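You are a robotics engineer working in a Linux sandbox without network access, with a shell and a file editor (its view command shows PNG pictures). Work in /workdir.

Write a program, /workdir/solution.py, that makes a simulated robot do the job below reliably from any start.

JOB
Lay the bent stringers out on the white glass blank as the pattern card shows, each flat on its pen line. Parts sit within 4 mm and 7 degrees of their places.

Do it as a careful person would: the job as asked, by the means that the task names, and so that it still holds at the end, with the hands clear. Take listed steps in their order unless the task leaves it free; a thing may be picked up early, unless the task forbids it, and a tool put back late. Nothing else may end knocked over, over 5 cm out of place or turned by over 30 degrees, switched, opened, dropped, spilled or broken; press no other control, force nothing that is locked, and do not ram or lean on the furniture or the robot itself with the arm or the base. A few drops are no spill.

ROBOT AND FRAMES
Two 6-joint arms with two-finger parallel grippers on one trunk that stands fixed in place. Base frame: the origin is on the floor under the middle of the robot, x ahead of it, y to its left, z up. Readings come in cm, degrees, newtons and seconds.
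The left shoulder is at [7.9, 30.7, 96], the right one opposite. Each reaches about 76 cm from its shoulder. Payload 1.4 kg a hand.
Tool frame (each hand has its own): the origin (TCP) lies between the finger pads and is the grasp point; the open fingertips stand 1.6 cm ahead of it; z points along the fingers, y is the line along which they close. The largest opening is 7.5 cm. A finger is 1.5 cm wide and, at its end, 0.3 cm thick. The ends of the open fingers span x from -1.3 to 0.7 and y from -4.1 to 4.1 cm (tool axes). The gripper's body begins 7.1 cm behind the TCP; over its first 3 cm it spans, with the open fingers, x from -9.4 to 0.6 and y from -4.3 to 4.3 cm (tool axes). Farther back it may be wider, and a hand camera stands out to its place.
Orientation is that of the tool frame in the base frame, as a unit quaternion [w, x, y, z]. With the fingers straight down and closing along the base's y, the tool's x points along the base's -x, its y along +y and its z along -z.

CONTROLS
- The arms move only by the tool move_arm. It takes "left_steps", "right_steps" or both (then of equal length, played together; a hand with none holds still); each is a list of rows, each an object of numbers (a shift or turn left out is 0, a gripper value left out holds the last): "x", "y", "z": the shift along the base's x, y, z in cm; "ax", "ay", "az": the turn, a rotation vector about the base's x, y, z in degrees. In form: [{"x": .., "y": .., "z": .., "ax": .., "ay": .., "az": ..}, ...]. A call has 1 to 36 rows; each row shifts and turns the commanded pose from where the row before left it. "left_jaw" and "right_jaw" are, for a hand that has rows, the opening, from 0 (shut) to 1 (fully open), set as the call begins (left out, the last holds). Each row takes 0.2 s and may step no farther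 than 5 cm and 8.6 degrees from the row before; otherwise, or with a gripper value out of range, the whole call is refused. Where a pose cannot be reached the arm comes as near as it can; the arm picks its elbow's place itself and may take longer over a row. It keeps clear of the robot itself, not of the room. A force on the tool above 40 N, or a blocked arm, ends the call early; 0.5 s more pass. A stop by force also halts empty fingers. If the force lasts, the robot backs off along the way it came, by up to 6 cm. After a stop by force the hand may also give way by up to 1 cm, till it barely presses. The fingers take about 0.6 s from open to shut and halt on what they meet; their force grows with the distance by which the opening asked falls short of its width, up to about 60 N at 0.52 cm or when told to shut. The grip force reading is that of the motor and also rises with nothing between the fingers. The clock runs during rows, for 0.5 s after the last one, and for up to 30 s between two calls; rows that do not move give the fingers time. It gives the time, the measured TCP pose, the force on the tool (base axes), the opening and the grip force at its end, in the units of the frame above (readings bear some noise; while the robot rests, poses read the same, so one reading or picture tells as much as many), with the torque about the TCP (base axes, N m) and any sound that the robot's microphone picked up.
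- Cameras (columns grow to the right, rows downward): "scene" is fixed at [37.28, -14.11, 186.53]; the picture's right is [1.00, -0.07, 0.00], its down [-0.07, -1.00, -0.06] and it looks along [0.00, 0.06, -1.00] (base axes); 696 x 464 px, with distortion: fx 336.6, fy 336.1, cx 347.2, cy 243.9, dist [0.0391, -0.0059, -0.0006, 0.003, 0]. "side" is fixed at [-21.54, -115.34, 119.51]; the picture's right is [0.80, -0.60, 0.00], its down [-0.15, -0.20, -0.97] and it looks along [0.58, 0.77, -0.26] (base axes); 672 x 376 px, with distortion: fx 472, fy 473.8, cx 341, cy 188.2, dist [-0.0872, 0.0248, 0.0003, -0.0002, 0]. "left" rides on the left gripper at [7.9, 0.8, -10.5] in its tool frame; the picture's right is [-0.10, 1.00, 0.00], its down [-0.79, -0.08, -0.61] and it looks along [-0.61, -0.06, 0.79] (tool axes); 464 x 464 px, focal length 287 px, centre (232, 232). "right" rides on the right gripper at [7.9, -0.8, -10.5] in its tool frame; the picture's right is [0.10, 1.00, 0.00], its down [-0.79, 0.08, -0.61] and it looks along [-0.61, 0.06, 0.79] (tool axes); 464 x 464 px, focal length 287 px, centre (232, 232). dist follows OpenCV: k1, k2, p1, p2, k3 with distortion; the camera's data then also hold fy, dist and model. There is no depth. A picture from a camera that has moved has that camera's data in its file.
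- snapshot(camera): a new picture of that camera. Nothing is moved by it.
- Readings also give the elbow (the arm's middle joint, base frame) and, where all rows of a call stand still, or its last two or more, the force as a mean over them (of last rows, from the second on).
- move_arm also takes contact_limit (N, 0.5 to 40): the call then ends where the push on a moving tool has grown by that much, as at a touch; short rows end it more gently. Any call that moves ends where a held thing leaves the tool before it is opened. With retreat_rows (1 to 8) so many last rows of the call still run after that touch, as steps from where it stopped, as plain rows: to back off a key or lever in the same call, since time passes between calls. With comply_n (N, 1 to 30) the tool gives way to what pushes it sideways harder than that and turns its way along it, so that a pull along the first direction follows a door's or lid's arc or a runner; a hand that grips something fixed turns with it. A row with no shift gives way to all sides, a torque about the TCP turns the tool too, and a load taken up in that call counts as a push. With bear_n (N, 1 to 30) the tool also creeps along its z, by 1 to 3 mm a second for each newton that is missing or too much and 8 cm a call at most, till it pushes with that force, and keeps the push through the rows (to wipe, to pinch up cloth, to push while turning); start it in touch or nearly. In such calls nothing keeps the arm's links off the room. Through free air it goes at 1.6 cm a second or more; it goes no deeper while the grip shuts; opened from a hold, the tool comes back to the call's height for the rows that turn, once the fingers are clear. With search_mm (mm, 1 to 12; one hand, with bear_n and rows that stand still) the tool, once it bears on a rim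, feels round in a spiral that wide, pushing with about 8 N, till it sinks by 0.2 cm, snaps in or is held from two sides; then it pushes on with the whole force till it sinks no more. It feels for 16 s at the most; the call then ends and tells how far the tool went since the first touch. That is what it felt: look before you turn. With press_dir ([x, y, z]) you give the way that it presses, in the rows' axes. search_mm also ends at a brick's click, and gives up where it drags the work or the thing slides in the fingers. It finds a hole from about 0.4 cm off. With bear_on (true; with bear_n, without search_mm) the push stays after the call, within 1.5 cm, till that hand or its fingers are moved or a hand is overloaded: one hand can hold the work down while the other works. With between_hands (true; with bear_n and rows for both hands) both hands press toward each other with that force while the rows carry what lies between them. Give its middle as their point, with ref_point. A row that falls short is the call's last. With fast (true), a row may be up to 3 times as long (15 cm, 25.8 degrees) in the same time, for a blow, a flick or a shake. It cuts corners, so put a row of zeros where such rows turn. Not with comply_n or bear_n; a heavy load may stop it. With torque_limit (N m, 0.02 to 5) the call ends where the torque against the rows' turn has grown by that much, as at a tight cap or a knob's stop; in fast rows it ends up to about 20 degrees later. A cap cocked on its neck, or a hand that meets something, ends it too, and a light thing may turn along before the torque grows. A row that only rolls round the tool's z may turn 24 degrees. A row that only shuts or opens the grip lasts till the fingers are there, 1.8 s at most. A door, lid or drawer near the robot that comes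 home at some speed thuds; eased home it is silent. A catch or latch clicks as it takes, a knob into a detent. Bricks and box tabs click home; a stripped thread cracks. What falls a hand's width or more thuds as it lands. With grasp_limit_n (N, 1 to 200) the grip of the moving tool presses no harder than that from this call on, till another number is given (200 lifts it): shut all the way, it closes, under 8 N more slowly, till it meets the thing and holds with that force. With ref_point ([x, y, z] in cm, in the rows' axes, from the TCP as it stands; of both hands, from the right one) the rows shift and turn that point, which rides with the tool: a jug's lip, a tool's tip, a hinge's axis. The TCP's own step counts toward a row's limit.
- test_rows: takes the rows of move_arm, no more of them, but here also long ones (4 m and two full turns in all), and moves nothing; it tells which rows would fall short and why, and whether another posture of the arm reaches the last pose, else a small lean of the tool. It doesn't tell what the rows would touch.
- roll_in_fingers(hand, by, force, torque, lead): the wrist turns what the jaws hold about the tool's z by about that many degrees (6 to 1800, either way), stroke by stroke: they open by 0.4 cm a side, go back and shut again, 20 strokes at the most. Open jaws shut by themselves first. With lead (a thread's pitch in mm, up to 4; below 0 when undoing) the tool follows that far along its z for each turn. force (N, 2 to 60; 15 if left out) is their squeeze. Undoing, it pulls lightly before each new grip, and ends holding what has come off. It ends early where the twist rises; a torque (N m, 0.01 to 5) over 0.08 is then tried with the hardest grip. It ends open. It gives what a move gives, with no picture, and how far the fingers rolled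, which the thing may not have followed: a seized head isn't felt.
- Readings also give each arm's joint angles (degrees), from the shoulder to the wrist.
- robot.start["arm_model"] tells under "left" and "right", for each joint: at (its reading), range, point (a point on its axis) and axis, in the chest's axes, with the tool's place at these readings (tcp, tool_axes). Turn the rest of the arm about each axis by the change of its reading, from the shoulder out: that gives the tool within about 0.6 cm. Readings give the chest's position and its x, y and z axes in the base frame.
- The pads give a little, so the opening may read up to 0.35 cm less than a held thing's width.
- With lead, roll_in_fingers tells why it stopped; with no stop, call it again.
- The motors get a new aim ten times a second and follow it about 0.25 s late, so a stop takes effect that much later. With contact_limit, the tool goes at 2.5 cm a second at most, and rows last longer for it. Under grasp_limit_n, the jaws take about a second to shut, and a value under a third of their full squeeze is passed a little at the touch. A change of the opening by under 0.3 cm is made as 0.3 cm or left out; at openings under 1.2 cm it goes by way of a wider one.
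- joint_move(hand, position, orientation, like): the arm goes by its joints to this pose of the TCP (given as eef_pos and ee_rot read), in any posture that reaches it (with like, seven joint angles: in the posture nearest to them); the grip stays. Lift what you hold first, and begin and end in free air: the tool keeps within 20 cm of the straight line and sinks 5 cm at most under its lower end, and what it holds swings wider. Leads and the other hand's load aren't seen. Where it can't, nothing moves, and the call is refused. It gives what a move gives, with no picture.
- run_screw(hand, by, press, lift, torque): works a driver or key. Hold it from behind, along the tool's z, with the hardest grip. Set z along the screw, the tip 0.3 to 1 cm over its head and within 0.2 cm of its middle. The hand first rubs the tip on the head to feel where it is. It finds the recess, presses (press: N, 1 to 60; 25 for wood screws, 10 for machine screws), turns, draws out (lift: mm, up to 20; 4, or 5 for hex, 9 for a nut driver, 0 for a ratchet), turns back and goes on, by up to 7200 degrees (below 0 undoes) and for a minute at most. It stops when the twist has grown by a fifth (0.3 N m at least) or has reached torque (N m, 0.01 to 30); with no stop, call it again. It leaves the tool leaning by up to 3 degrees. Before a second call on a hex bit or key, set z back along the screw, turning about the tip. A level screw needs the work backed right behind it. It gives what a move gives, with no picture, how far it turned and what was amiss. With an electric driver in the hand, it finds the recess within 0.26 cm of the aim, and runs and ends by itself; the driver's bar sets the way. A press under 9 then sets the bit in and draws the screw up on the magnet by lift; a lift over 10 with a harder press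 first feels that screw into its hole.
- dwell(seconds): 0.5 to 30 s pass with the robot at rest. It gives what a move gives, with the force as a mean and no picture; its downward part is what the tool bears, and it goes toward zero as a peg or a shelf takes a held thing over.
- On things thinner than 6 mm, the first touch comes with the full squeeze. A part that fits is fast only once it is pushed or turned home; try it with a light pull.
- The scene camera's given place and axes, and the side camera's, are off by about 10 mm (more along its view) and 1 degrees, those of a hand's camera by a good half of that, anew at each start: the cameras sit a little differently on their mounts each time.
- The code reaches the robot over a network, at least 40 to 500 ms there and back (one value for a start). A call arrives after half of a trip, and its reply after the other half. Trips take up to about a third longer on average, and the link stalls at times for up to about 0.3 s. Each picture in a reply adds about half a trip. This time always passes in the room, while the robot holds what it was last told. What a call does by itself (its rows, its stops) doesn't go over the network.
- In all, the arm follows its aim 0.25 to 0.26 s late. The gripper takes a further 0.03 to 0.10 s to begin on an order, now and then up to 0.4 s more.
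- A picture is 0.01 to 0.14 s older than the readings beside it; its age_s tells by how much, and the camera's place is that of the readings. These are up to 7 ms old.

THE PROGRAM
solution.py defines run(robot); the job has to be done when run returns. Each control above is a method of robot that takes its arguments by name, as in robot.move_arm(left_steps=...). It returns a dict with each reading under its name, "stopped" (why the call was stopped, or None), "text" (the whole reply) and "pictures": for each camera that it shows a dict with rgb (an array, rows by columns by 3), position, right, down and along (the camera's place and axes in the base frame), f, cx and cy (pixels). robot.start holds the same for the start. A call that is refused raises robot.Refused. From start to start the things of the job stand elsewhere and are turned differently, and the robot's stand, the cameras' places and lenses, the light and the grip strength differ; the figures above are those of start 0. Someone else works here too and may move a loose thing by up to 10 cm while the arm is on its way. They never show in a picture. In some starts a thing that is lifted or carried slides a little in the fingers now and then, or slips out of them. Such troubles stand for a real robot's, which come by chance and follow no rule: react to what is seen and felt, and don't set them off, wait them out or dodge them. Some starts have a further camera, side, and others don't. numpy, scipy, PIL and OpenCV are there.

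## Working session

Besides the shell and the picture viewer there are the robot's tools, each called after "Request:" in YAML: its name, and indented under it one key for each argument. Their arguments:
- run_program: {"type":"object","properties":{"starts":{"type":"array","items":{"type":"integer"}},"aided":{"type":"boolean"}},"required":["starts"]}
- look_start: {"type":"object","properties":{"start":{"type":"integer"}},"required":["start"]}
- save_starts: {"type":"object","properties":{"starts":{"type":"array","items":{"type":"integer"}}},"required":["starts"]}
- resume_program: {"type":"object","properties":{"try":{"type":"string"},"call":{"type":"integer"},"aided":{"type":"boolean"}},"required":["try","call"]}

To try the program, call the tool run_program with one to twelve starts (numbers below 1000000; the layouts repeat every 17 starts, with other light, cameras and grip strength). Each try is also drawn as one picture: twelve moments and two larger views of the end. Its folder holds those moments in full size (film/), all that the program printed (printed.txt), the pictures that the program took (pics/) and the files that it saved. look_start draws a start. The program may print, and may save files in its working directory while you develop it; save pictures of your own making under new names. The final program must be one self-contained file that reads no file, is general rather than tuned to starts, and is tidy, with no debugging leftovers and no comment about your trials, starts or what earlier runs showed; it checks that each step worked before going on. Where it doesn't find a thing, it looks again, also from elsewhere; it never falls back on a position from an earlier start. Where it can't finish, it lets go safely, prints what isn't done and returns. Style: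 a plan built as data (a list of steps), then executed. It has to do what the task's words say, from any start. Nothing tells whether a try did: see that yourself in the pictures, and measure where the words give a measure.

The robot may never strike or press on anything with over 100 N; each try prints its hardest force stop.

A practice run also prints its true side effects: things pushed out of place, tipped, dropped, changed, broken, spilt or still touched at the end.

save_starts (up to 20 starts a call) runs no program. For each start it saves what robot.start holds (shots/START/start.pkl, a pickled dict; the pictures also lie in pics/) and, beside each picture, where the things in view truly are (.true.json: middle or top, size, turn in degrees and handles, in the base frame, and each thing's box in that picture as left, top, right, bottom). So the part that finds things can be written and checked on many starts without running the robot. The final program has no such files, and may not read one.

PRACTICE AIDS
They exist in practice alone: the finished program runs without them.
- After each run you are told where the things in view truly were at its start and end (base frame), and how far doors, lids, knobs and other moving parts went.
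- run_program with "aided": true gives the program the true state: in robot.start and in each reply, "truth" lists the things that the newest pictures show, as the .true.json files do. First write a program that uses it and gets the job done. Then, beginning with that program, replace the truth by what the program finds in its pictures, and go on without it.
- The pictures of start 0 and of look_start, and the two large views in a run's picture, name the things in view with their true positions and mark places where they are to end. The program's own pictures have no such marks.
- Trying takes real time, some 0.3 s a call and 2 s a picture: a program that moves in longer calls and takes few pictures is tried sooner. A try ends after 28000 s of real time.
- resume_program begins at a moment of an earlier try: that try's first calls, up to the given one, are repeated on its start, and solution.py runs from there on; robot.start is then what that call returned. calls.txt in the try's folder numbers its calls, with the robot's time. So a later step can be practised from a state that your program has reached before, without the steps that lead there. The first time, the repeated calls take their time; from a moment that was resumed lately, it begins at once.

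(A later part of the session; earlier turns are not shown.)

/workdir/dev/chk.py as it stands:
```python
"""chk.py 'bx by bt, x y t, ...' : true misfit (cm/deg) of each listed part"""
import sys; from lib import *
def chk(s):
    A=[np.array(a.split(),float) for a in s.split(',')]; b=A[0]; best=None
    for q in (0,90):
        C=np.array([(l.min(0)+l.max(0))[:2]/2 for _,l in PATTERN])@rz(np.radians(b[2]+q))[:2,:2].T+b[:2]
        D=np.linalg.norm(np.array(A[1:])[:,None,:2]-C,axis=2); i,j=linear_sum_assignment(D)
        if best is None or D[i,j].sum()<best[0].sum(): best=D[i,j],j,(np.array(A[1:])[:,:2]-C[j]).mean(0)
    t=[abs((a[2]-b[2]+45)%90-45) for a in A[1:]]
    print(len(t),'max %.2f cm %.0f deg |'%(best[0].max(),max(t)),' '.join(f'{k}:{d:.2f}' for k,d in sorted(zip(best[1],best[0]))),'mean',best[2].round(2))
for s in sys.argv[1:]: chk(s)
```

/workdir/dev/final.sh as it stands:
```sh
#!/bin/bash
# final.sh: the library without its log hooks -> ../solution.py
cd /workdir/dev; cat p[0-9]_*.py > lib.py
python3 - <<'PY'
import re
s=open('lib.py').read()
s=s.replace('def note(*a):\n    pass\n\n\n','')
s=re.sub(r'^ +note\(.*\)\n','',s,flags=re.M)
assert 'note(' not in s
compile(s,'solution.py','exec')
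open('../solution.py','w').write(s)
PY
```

View /workdir/runs/038_start10/film.png

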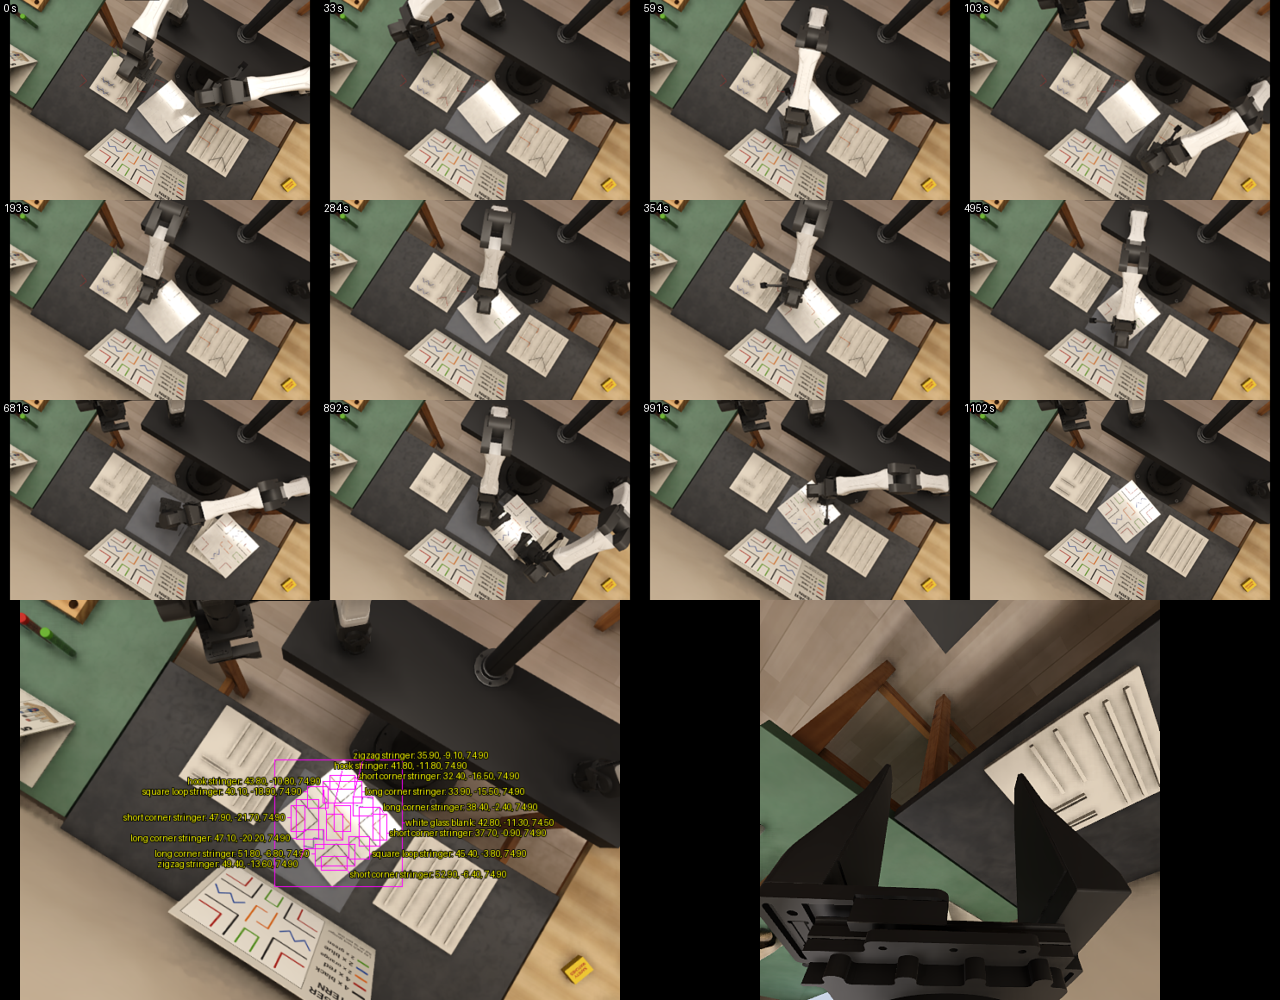

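```bash
cd /workdir/dev; ./final.sh; cp ../solution.py bak/final_039.py; wc -l ../solution.py; grep -n "note\|debug\|pickle\|open(" ../solution.py | head; awk 'length>120' ../solution.py; python3 -m pyflakes ../solution.py 2>&1 | head; md5sum ../solution.py
```

```text
2338 ../solution.py
python3.13: No module named pyflakes
71011f52759225ee90736504d3860ac4  ../solution.py
```

Request:
run_program:
  starts: [97,98,99,100,103,104]

```text
start 97: the program ran to its end; ended at 780 s after 438 calls; force stops 0; side effects: none; picture: runs/039_start97/film.png
truly, at the start (base frame, cm): white glass blank middle [38.6, -12.3, 74.5], turned 92.0 degrees; long corner stringer middle [33.2, -1.6, 74.9], turned -133.0 degrees; long corner stringer middle [46.2, 34.4, 74.9], turned 10.0 degrees; long corner stringer middle [34.2, 2.7, 74.6], turned 101.0 degrees; long corner stringer middle [47.2, 26.3, 75.8], turned -67.0 degrees; hook stringer middle [29.7, 20.9, 75.8], turned -112.0 degrees; hook stringer middle [37.1, 17.9, 75.8], turned -112.0 degrees; short corner stringer middle [33.7, -27.7, 75.0], turned -167.0 degrees; short corner stringer middle [32.6, -11.2, 74.9], turned 41.0 degrees; short corner stringer middle [49.1, -14.3, 74.9], turned -23.0 degrees; short corner stringer middle [41.9, -31.8, 75.8], turned -44.0 degrees; square loop stringer middle [36.7, -48.2, 75.6], turned 123.0 degrees; square loop stringer middle [33.0, -32.9, 75.8], turned 176.0 degrees; zigzag stringer middle [38.0, -43.5, 75.8], turned -89.0 degrees; zigzag stringer middle [42.8, -43.4, 75.8], turned -89.0 degrees; ribbed cooling slab middle [34.3, -38.6, 74.8], turned -89.0 degrees
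truly, at the end (base frame, cm): white glass blank middle [38.6, -12.3, 74.5], turned 92.0 degrees; long corner stringer middle [31.9, -19.5, 74.9], turned -178.0 degrees; long corner stringer middle [45.9, -19.1, 74.9], turned -88.0 degrees; long corner stringer middle [31.3, -5.6, 74.9], turned 92.0 degrees; long corner stringer middle [45.2, -5.2, 74.9], turned 2.0 degrees; hook stringer middle [39.6, -13.1, 74.9], turned 2.0 degrees; hook stringer middle [37.9, -11.5, 74.9], turned -178.0 degrees; short corner stringer middle [30.6, -20.8, 74.9], turned -178.0 degrees; short corner stringer middle [30.2, -4.4, 74.9], turned 92.0 degrees; short corner stringer middle [46.6, -3.8, 74.9], turned 2.0 degrees; short corner stringer middle [47.2, -20.3, 74.9], turned -88.0 degrees; square loop stringer middle [30.5, -12.7, 74.9], turned -178.0 degrees; square loop stringer middle [46.7, -12.0, 74.9], turned 2.0 degrees; zigzag stringer middle [38.4, -5.1, 74.9], turned 92.0 degrees; zigzag stringer middle [38.9, -19.5, 74.9], turned -88.0 degrees; ribbed cooling slab middle [34.3, -38.6, 74.8], turned -88.0 degrees

start 98: the program ran to its end; ended at 810 s after 482 calls; force stops 0; side effects: none; picture: runs/039_start98/film.png
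truly, at the start (base frame, cm): white glass blank middle [43.5, -2.5, 74.5], turned -90.0 degrees; long corner stringer middle [34.8, 26.4, 75.4], turned 163.0 degrees; long corner stringer middle [40.0, 36.5, 75.4], turned 146.0 degrees; long corner stringer middle [38.8, 25.3, 75.8], turned 132.0 degrees; long corner stringer middle [53.6, 29.2, 75.8], turned -54.0 degrees; hook stringer middle [37.8, 20.0, 75.8], turned -99.0 degrees; hook stringer middle [45.7, 18.7, 75.8], turned -99.0 degrees; short corner stringer middle [39.4, -9.6, 74.9], turned -41.0 degrees; short corner stringer middle [31.5, -43.4, 74.1], turned 179.0 degrees; short corner stringer middle [52.5, -39.8, 75.7], turned 53.0 degrees; short corner stringer middle [49.6, -26.8, 75.8], turned -32.0 degrees; square loop stringer middle [36.3, -45.6, 75.1], turned 13.0 degrees; square loop stringer middle [40.1, -30.0, 75.8], turned 165.0 degrees; zigzag stringer middle [48.1, -39.1, 75.8], turned -77.0 degrees; zigzag stringer middle [52.8, -38.0, 75.8], turned -77.0 degrees; ribbed cooling slab middle [43.5, -35.0, 74.8], turned -77.0 degrees
truly, at the end (base frame, cm): white glass blank middle [43.5, -2.5, 74.5], turned -90.0 degrees; long corner stringer middle [36.5, -9.5, 74.9], turned -180.0 degrees; long corner stringer middle [50.5, 4.6, 74.9], turned 2.0 degrees; long corner stringer middle [36.5, 4.5, 74.9], turned 90.0 degrees; long corner stringer middle [50.5, -9.4, 74.9], turned -90.0 degrees; hook stringer middle [44.4, -3.2, 74.9], turned 1.0 degrees; hook stringer middle [42.5, -1.7, 74.9], turned -180.0 degrees; short corner stringer middle [35.4, -10.7, 74.9], turned 180.0 degrees; short corner stringer middle [51.7, -10.7, 74.9], turned -90.0 degrees; short corner stringer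 middle [51.8, 5.6, 74.9], turned 0.0 degrees; short corner stringer middle [35.2, 5.5, 74.9], turned 90.0 degrees; square loop stringer middle [51.7, -2.5, 74.9], turned 0.0 degrees; square loop stringer middle [35.3, -2.5, 74.9], turned 180.0 degrees; zigzag stringer middle [43.4, -9.7, 74.9], turned -90.0 degrees; zigzag stringer middle [43.6, 4.5, 74.9], turned 90.0 degrees; matchbox middle [38.0, 65.0, 74.9], turned -20.0 degrees

start 99: the program ran to its end; ended at 1070 s after 634 calls; force stops 0; side effects: none; picture: runs/039_start99/film.png
truly, at the start (base frame, cm): white glass blank middle [49.6, -2.8, 74.5], turned -90.0 degrees; long corner stringer middle [48.0, 22.6, 75.9], turned -14.0 degrees; long corner stringer middle [38.3, 10.3, 75.1], turned -46.0 degrees; long corner stringer middle [41.8, 5.6, 74.5], turned 180.0 degrees; long corner stringer middle [56.6, 30.4, 75.8], turned -45.0 degrees; hook stringer middle [42.6, 18.7, 75.8], turned -90.0 degrees; hook stringer middle [50.6, 18.8, 75.8], turned -90.0 degrees; short corner stringer middle [53.2, 2.4, 74.9], turned 20.0 degrees; short corner stringer middle [47.1, -13.6, 74.9], turned -96.0 degrees; short corner stringer middle [36.0, 1.1, 74.2], turned -58.0 degrees; short corner stringer middle [55.1, -32.6, 75.8], turned -33.0 degrees; square loop stringer middle [60.9, -44.1, 75.1], turned 22.0 degrees; square loop stringer middle [49.0, 0.5, 74.9], turned -72.0 degrees; zigzag stringer middle [53.4, -44.9, 75.8], turned -78.0 degrees; zigzag stringer middle [58.1, -43.8, 75.8], turned -78.0 degrees; yellow pane middle [34.0, 72.5, 80.2], turned -180.0 degrees
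truly, at the end (base frame, cm): white glass blank middle [49.6, -2.8, 74.5], turned -90.0 degrees; long corner stringer middle [42.7, 4.2, 74.9], turned 91.0 degrees; long corner stringer middle [56.6, -9.6, 74.9], turned -89.0 degrees; long corner stringer middle [42.6, -9.8, 74.9], turned -180.0 degrees; long corner stringer middle [56.5, 4.3, 74.9], turned 0.0 degrees; hook stringer middle [50.6, -3.6, 74.9], turned 1.0 degrees; hook stringer middle [48.8, -2.0, 74.9], turned -179.0 degrees; short corner stringer middle [41.3, 5.3, 74.9], turned 91.0 degrees; short corner stringer middle [41.5, -11.1, 74.9], turned -180.0 degrees; short corner stringer middle [57.6, 5.4, 74.9], turned 0.0 degrees; short corner stringer middle [57.9, -11.0, 74.9], turned -90.0 degrees; square loop stringer middle [57.7, -2.8, 74.9], turned 1.0 degrees; square loop stringer middle [41.5, -2.9, 74.9], turned -180.0 degrees; zigzag stringer middle [49.7, -9.9, 74.9], turned -90.0 degrees; zigzag stringer middle [49.6, 4.5, 74.9], turned -90.0 degrees; yellow pane middle [34.0, 72.5, 80.2], turned -180.0 degrees
Trouble: the fingers do not hold the black stringer; they are 0.00 cm apart
Trouble: the fingers do not hold the blue stringer; they are 0.00 cm apart

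start 100: the program ran to its end; ended at 731 s after 408 calls; force stops 0; side effects: none; picture: runs/039_start100/film.png
truly, at the start (base frame, cm): white glass blank middle [28.6, -16.6, 74.5], turned -92.0 degrees; long corner stringer middle [19.4, 13.7, 74.7], turned -59.0 degrees; long corner stringer middle [43.2, -9.8, 74.8], turned 27.0 degrees; long corner stringer middle [26.8, -22.1, 74.9], turned -105.0 degrees; long corner stringer middle [38.4, 21.3, 75.8], turned -32.0 degrees; hook stringer middle [27.1, 6.9, 75.8], turned -77.0 degrees; hook stringer middle [34.9, 8.7, 75.8], turned -77.0 degrees; short corner stringer middle [23.8, -59.1, 75.1], turned -131.0 degrees; short corner stringer middle [20.8, -39.4, 74.1], turned -96.0 degrees; short corner stringer middle [44.7, -53.6, 74.1], turned 175.0 degrees; short corner stringer middle [38.9, -44.7, 75.8], turned -50.0 degrees; square loop stringer middle [32.8, -22.6, 74.9], turned -175.0 degrees; square loop stringer middle [41.6, -49.0, 75.4], turned -14.0 degrees; zigzag stringer middle [33.8, -55.9, 75.8], turned -95.0 degrees; zigzag stringer middle [38.6, -56.3, 75.8], turned -95.0 degrees; ribbed cooling slab middle [30.7, -50.6, 74.8], turned -95.0 degrees
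truly, at the end (base frame, cm): white glass blank middle [28.6, -16.6, 74.5], turned -92.0 degrees; long corner stringer middle [35.4, -23.7, 74.9], turned -91.0 degrees; long corner stringer middle [35.8, -9.9, 74.9], turned -2.0 degrees; long corner stringer middle [21.4, -23.3, 74.9], turned 179.0 degrees; long corner stringer middle [21.9, -9.2, 74.9], turned 88.0 degrees; hook stringer middle [27.7, -15.8, 74.9], turned 178.0 degrees; hook stringer middle [29.5, -17.3, 74.9], turned -1.0 degrees; short corner stringer middle [20.2, -24.5, 74.9], turned 179.0 degrees; short corner stringer middle [37.2, -8.6, 74.9], turned -2.0 degrees; short corner stringer middle [36.6, -25.1, 74.9], turned -92.0 degrees; short corner stringer middle [20.6, -8.1, 74.9], turned 88.0 degrees; square loop stringer middle [20.4, -16.3, 74.9], turned 178.0 degrees; square loop stringer middle [36.7, -16.9, 74.9], turned -2.0 degrees; zigzag stringer middle [28.7, -9.5, 74.9], turned 88.0 degrees; zigzag stringer middle [28.4, -23.7, 74.9], turned -92.0 degrees; matchbox middle [28.0, 50.0, 74.9], turned -20.0 degrees

start 103: the program ran to its end; ended at 1319 s after 722 calls; force stops 0; side effects: none; picture: runs/039_start103/film.png
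truly, at the start (base frame, cm): white glass blank middle [45.6, -1.1, 74.6], turned 5.0 degrees; long corner stringer middle [53.3, 31.8, 75.4], turned 53.0 degrees; long corner stringer middle [57.1, 12.6, 74.3], turned -3.0 degrees; long corner stringer middle [51.5, 26.0, 75.6], turned 28.0 degrees; long corner stringer middle [56.0, 36.4, 75.8], turned -36.0 degrees; hook stringer middle [43.8, 22.8, 75.8], turned -81.0 degrees; hook stringer middle [51.7, 24.0, 75.8], turned -81.0 degrees; short corner stringer middle [50.1, -43.3, 74.1], turned -171.0 degrees; short corner stringer middle [53.7, -22.9, 75.8], turned -55.0 degrees; square loop stringer middle [59.4, -5.1, 74.6], turned 48.0 degrees; square loop stringer middle [49.6, -19.8, 75.8], turned 86.0 degrees; zigzag stringer middle [47.5, -33.6, 75.8], turned -100.0 degrees; zigzag stringer middle [52.3, -34.4, 75.8], turned -100.0 degrees; ribbed cooling slab middle [44.9, -28.1, 74.8], turned -100.0 degrees; matchbox middle [43.0, 70.0, 74.9], turned -20.0 degrees; ribbed cooling slab middle [48.5, 30.5, 74.8], turned -81.0 degrees
truly, at the end (base frame, cm): white glass blank middle [45.7, -1.2, 74.5], turned 8.0 degrees; long corner stringer middle [51.7, 6.5, 74.9], turned 7.0 degrees; long corner stringer middle [53.4, -7.1, 74.9], turned -83.0 degrees; long corner stringer middle [37.9, 4.8, 74.9], turned 97.0 degrees; long corner stringer middle [39.6, -8.9, 74.9], turned -173.0 degrees; hook stringer middle [45.0, -2.3, 74.9], turned -83.0 degrees; hook stringer middle [46.3, -0.2, 74.9], turned 97.0 degrees; short corner stringer middle [38.6, -10.3, 74.9], turned -172.0 degrees; short corner stringer middle [52.7, 8.0, 74.9], turned 8.0 degrees; short corner stringer middle [54.8, -8.2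, 74.9], turned -82.0 degrees; short corner stringer middle [36.3, 5.9, 74.9], turned 97.0 degrees; square loop stringer middle [44.7, 7.0, 74.9], turned 98.0 degrees; square loop stringer middle [46.7, -9.1, 74.9], turned -82.0 degrees; zigzag stringer middle [52.7, -0.4, 74.9], turned 8.0 degrees; zigzag stringer middle [38.5, -2.1, 74.9], turned -173.0 degrees; short candle middle [15.5, -74.0, 77.9], turned -90.0 degrees
Trouble: the fingers do not hold the red stringer; they are 0.00 cm apart

start 104: the program ran to its end; ended at 1634 s after 840 calls; force stops 1, the hardest at 40 N; side effects: none; picture: runs/039_start104/film.png
truly, at the start (base frame, cm): white glass blank middle [49.2, 0.0, 74.6], turned -5.0 degrees; long corner stringer middle [56.7, 32.3, 75.8], turned 177.0 degrees; long corner stringer middle [53.4, 39.4, 75.0], turned 134.0 degrees; long corner stringer middle [59.0, 30.5, 75.8], turned -52.0 degrees; hook stringer middle [43.6, 20.6, 75.8], turned -97.0 degrees; hook stringer middle [51.6, 19.7, 75.8], turned -97.0 degrees; short corner stringer middle [35.6, -24.1, 75.1], turned 6.0 degrees; short corner stringer middle [41.4, -32.2, 75.4], turned -92.0 degrees; short corner stringer middle [54.5, -27.3, 75.8], turned -55.0 degrees; square loop stringer middle [53.4, -15.1, 74.3], turned -157.0 degrees; square loop stringer middle [57.4, -14.8, 74.4], turned -176.0 degrees; zigzag stringer middle [48.4, -38.0, 75.8], turned -100.0 degrees; zigzag stringer middle [53.1, -38.8, 75.8], turned -100.0 degrees; ribbed cooling slab middle [45.8, -32.5, 74.8], turned -100.0 degrees; matchbox middle [43.0, 65.0, 74.9], turned -20.0 degrees; ribbed cooling slab middle [50.2, 26.8, 74.8], turned -97.0 degrees
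truly, at the end (base frame, cm): white glass blank middle [49.0, 0.5, 74.5], turned -5.0 degrees; long corner stringer middle [55.4, -7.0, 74.9], turned -95.0 degrees; long corner stringer middle [41.6, -6.1, 74.9], turned 176.0 degrees; long corner stringer middle [42.7, 8.0, 74.9], turned 86.0 degrees; long corner stringer middle [56.7, 6.9, 74.9], turned -5.0 degrees; hook stringer middle [49.9, 1.3, 74.9], turned 86.0 degrees; hook stringer middle [48.2, -0.4, 74.9], turned -94.0 degrees; short corner stringer middle [57.9, 8.0, 74.9], turned -4.0 degrees; short corner stringer middle [56.5, -8.2, 74.9], turned -94.0 degrees; short corner stringer middle [40.2, -7.0, 74.9], turned 176.0 degrees; short corner stringer middle [41.6, 9.2, 74.9], turned 86.0 degrees; square loop stringer middle [49.7, 8.5, 74.9], turned 85.0 degrees; square loop stringer middle [48.5, -7.5, 74.9], turned -94.0 degrees; zigzag stringer middle [41.9, 1.2, 74.9], turned 175.0 degrees; zigzag stringer middle [56.3, 0.0, 74.9], turned -5.0 degrees; ribbed cooling slab middle [45.9, -32.3, 74.8], turned -100.0 degrees
Trouble: the arm stopped: stopped in row 1 (right hand): the force on the tool passed its limit at 40 N (the readings are from after the stop); the commanded pose is now the measured one
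```

```bash
cd /workdir/dev; export OMP_NUM_THREADS=1 OPENBLAS_NUM_THREADS=1
python3 chk.py "38.6 -12.3 92,31.9 -19.5 -178,45.9 -19.1 -88,31.3 -5.6 92,45.2 -5.2 2,39.6 -13.1 2,37.9 -11.5 -178,30.6 -20.8 -178,30.2 -4.4 92,46.6 -3.8 2,47.2 -20.3 -88,30.5 -12.7 -178,46.7 -12.0 2,38.4 -5.1 92,38.9 -19.5 -88" \
"43.5 -2.5 -90,36.5 -9.5 -180,50.5 4.6 2,36.5 4.5 90,50.5 -9.4 -90,44.4 -3.2 1,42.5 -1.7 -180,35.4 -10.7 180,51.7 -10.7 -90,51.8 5.6 0,35.2 5.5 90,51.7 -2.5 0,35.3 -2.5 180,43.4 -9.7 -90,43.6 4.5 90" \
"49.6 -2.8 -90,42.7 4.2 91,56.6 -9.6 -89,42.6 -9.8 -180,56.5 4.3 0,50.6 -3.6 1,48.8 -2.0 -179,41.3 5.3 91,41.5 -11.1 -180,57.6 5.4 0,57.9 -11.0 -90,57.7 -2.8 1,41.5 -2.9 -180,49.7 -9.9 -90,49.6 4.5 -90" \
"28.6 -16.6 -92,35.4 -23.7 -91,35.8 -9.9 -2,21.4 -23.3 179,21.9 -9.2 88,27.7 -15.8 178,29.5 -17.3 -1,20.2 -24.5 179,37.2 -8.6 -2,36.6 -25.1 -92,20.6 -8.1 88,20.4 -16.3 178,36.7 -16.9 -2,28.7 -9.5 88,28.4 -23.7 -92" \
"45.7 -1.2 8,51.7 6.5 7,53.4 -7.1 -83,37.9 4.8 97,39.6 -8.9 -173,45.0 -2.3 -83,46.3 -0.2 97,38.6 -10.3 -172,52.7 8.0 8,54.8 -8.2 -82,36.3 5.9 97,44.7 7.0 98,46.7 -9.1 -82,52.7 -0.4 8,38.5 -2.1 -173" \
"49.0 0.5 -5,55.4 -7.0 -95,41.6 -6.1 176,42.7 8.0 86,56.7 6.9 -5,49.9 1.3 86,48.2 -0.4 -94,57.9 8.0 -4,56.5 -8.2 -94,40.2 -7.0 176,41.6 9.2 86,49.7 8.5 85,48.5 -7.5 -94,41.9 1.2 175,56.3 0.0 -5"
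cat p1_model.py; grep -n "force" ../runs/039_start104/calls.txt | head; 
```

```text
14 max 0.23 cm 0 deg | 0:0.08 1:0.08 2:0.07 3:0.09 4:0.08 5:0.15 6:0.21 7:0.09 8:0.12 9:0.08 10:0.05 11:0.02 12:0.23 13:0.05 mean [ 0.04 -0.03]
14 max 0.22 cm 2 deg | 0:0.10 1:0.00 2:0.10 3:0.14 4:0.00 5:0.22 6:0.00 7:0.10 8:0.10 9:0.10 10:0.22 11:0.10 12:0.10 13:0.10 mean [ 0.   -0.01]
14 max 0.20 cm 1 deg | 0:0.20 1:0.10 2:0.14 3:0.20 4:0.10 5:0.14 6:0.00 7:0.14 8:0.00 9:0.10 10:0.10 11:0.10 12:0.10 13:0.14 mean [0.01 0.01]
14 max 0.18 cm 1 deg | 0:0.15 1:0.09 2:0.07 3:0.15 4:0.17 5:0.09 6:0.07 7:0.08 8:0.02 9:0.04 10:0.18 11:0.11 12:0.13 13:0.11 mean [0.01 0.04]
14 max 0.25 cm 1 deg | 0:0.21 1:0.06 2:0.11 3:0.18 4:0.25 5:0.20 6:0.21 7:0.16 8:0.22 9:0.10 10:0.12 11:0.18 12:0.07 13:0.24 mean [-0.06  0.03]
14 max 0.30 cm 1 deg | 0:0.12 1:0.05 2:0.10 3:0.19 4:0.30 5:0.10 6:0.09 7:0.19 8:0.07 9:0.11 10:0.10 11:0.22 12:0.04 13:0.18 mean [ 0.08 -0.01]


# ------------------------------------------------- the things of the job

TABLE, TABLE_FRONT, TABLE_BACK, TABLE_HALF = 74.0, 18.3, 26.0, 54.5
IN_FRONT = np.array([42.0, -8.0])
ROD = 0.1
BLANK_HALF, BLANK_TOP, BLANK_THICK = 11.2, 11.15, 0.6
MAT_HALF, MAT_THICK = 13.0, 0.2
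SLAB_HALF, SLAB_THICK, RIB_HEIGHT = (11.2, 10.8), 1.0, 0.7
RIBS = [[(x, 0, 0.3, 9.5) for x in (-8.5, -4.7, -0.9, 3.8, 8.6)],
        [(x, 0, 0.3, 9.5) for x in (-9.1, -6.6, -4.1)] + [(x, -4.75, 0.3, 5.25) for x in (0, 3.6)]
        + [(5.0, y, 4.0, 0.2) for y in (3.18, 3.98, 7.98, 8.78)]]
CARD_HALF, CARD_HEIGHT, CARD_LEAN = 21.0, 29.7, math.radians(15)


def flat(points, z=0.0):
    points = np.asarray(points, float)
    return np.c_[points, np.full(len(points), z)]


def rectangle(hx, hy, z=0.0, centre=(0, 0)):
    """Closed outline, anticlockwise."""
    return flat(np.array([[hx, hy], [-hx, hy], [-hx, -hy], [hx, -hy], [hx, hy]]) + centre, z)


def pen_lines():
    """The pattern of the card in the blank's frame: (kind, polyline)."""
    lines = []
    for quarter in range(4):
        turn = rz(quarter * np.pi / 2)
        for kind, c in (("black", 3.6), ("red", 6.0)):
            lines.append((kind, flat([[10.4, c], [c, c], [c, 10.4]]) @ turn.T))
    for s in (1, -1):
        lines.append(("green", s * flat([[-1.4, 10.4], [-1.4, 5.8], [1.4, 5.8], [1.4, 10.4]])))
        lines.append(("orange", s * flat([[-2, -4], [-2, 2.2], [0.4, 2.2]])))
        lines.append(("blue", s * flat([[-10.4, 1], [-8.8, -1], [-7.2, 1], [-5.6, -1], [-4, 1]])))
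    return lines


PATTERN = pen_lines()


def along_lines(lines, step, margin):
    """Evenly spaced points on polylines, with their directions and the number of their leg."""
    points, ways, legs = [], [], []
    for line in lines:
        for a, b in zip(line, line[1:]):
            length = np.linalg.norm(b - a)
            t = np.linspace(margin, length - margin, max(2, round((length - 2 * margin) / step) + 1))
            points.append(a + t[:, None] * unit(b - a))
            ways.append(np.tile(unit(b - a), (len(t), 1)))
            legs.append(np.full(len(t), len(legs)))
    return np.vstack(points), np.vstack(ways), np.concatenate(legs)


PEN = along_lines([line for _, line in PATTERN], 0.5, 0.35)[:2]
```

View /workdir/runs/039_start99/film.png

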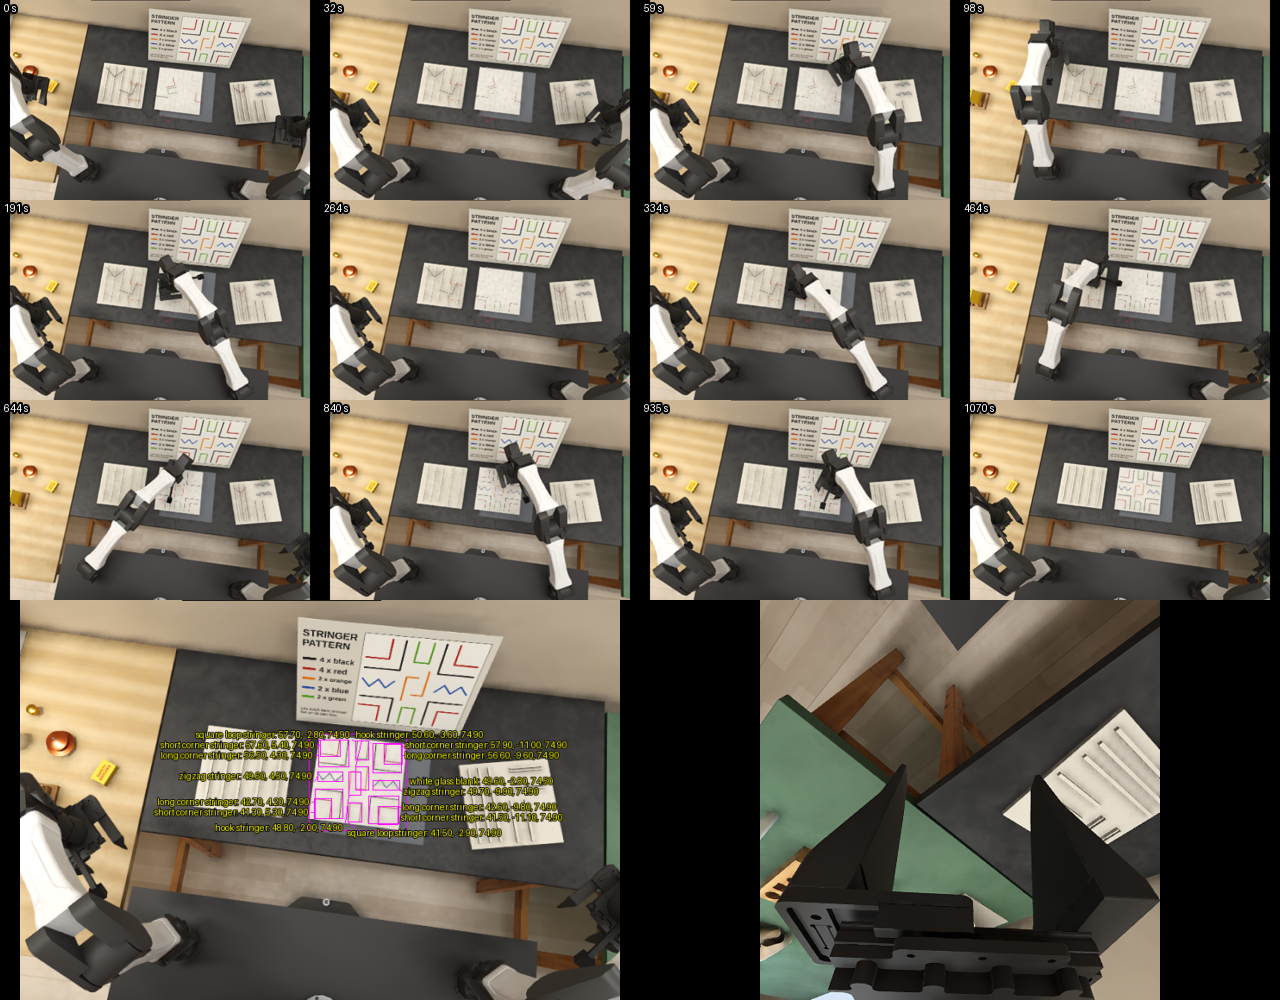

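```bash
cd /workdir/dev; ls ../runs/039_start99/pics | tail -12; cat ms.py; tail -5 ../runs/039_start99/calls.txt | cut -c1-200; grep -n -i "stop\|40 N" ../runs/039_start104/calls.txt | head -5 | cut -c1-300
```

```text
672_right.json
672_right.png
675_right.json
675_right.png
677_right.json
677_right.png
680_left.json
680_left.png
682_left.json
682_left.png
684_left.json
684_left.png
"""ms.py RUN cols size n1 n2 ... (or a-b ranges, optional :step) -> m.png"""
import sys,glob,os,cv2,numpy as np
run,cols,s=sys.argv[1],int(sys.argv[2]),int(sys.argv[3])
F={int(os.path.basename(f).split('_')[0]):f for f in glob.glob(f'/workdir/runs/{run}/pics/*.png') if 'left' in f or 'right' in f}
N=[]
for a in sys.argv[4:]:
    a,_,st=a.partition(':'); lo,_,hi=a.partition('-'); N+=[n for n in sorted(F) if int(lo)<=n<=int(hi or lo)][::int(st or 1)]
ims=[]
for n in N:
    im=cv2.resize(cv2.imread(F[n]),(s,s),interpolation=cv2.INTER_AREA); cv2.putText(im,os.path.basename(F[n])[:-4],(4,s-8),0,.5,(255,0,255),2); ims.append(im)
ims+=[ims[0]*0]*(-len(ims)%cols); cv2.imwrite('m.png',np.vstack([np.hstack(ims[i:i+cols]) for i in range(0,len(ims),cols)])); print(len(N))
630 1055.1 s snapshot
631 1058.0 s move_arm
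632 1058.2 s snapshot
633 1068.8 s move_arm
634 1070.3 s move_arm
```

```bash
cd /workdir/dev; python3 ms.py 039_start99 3 464 672-684
```

```text
6
```

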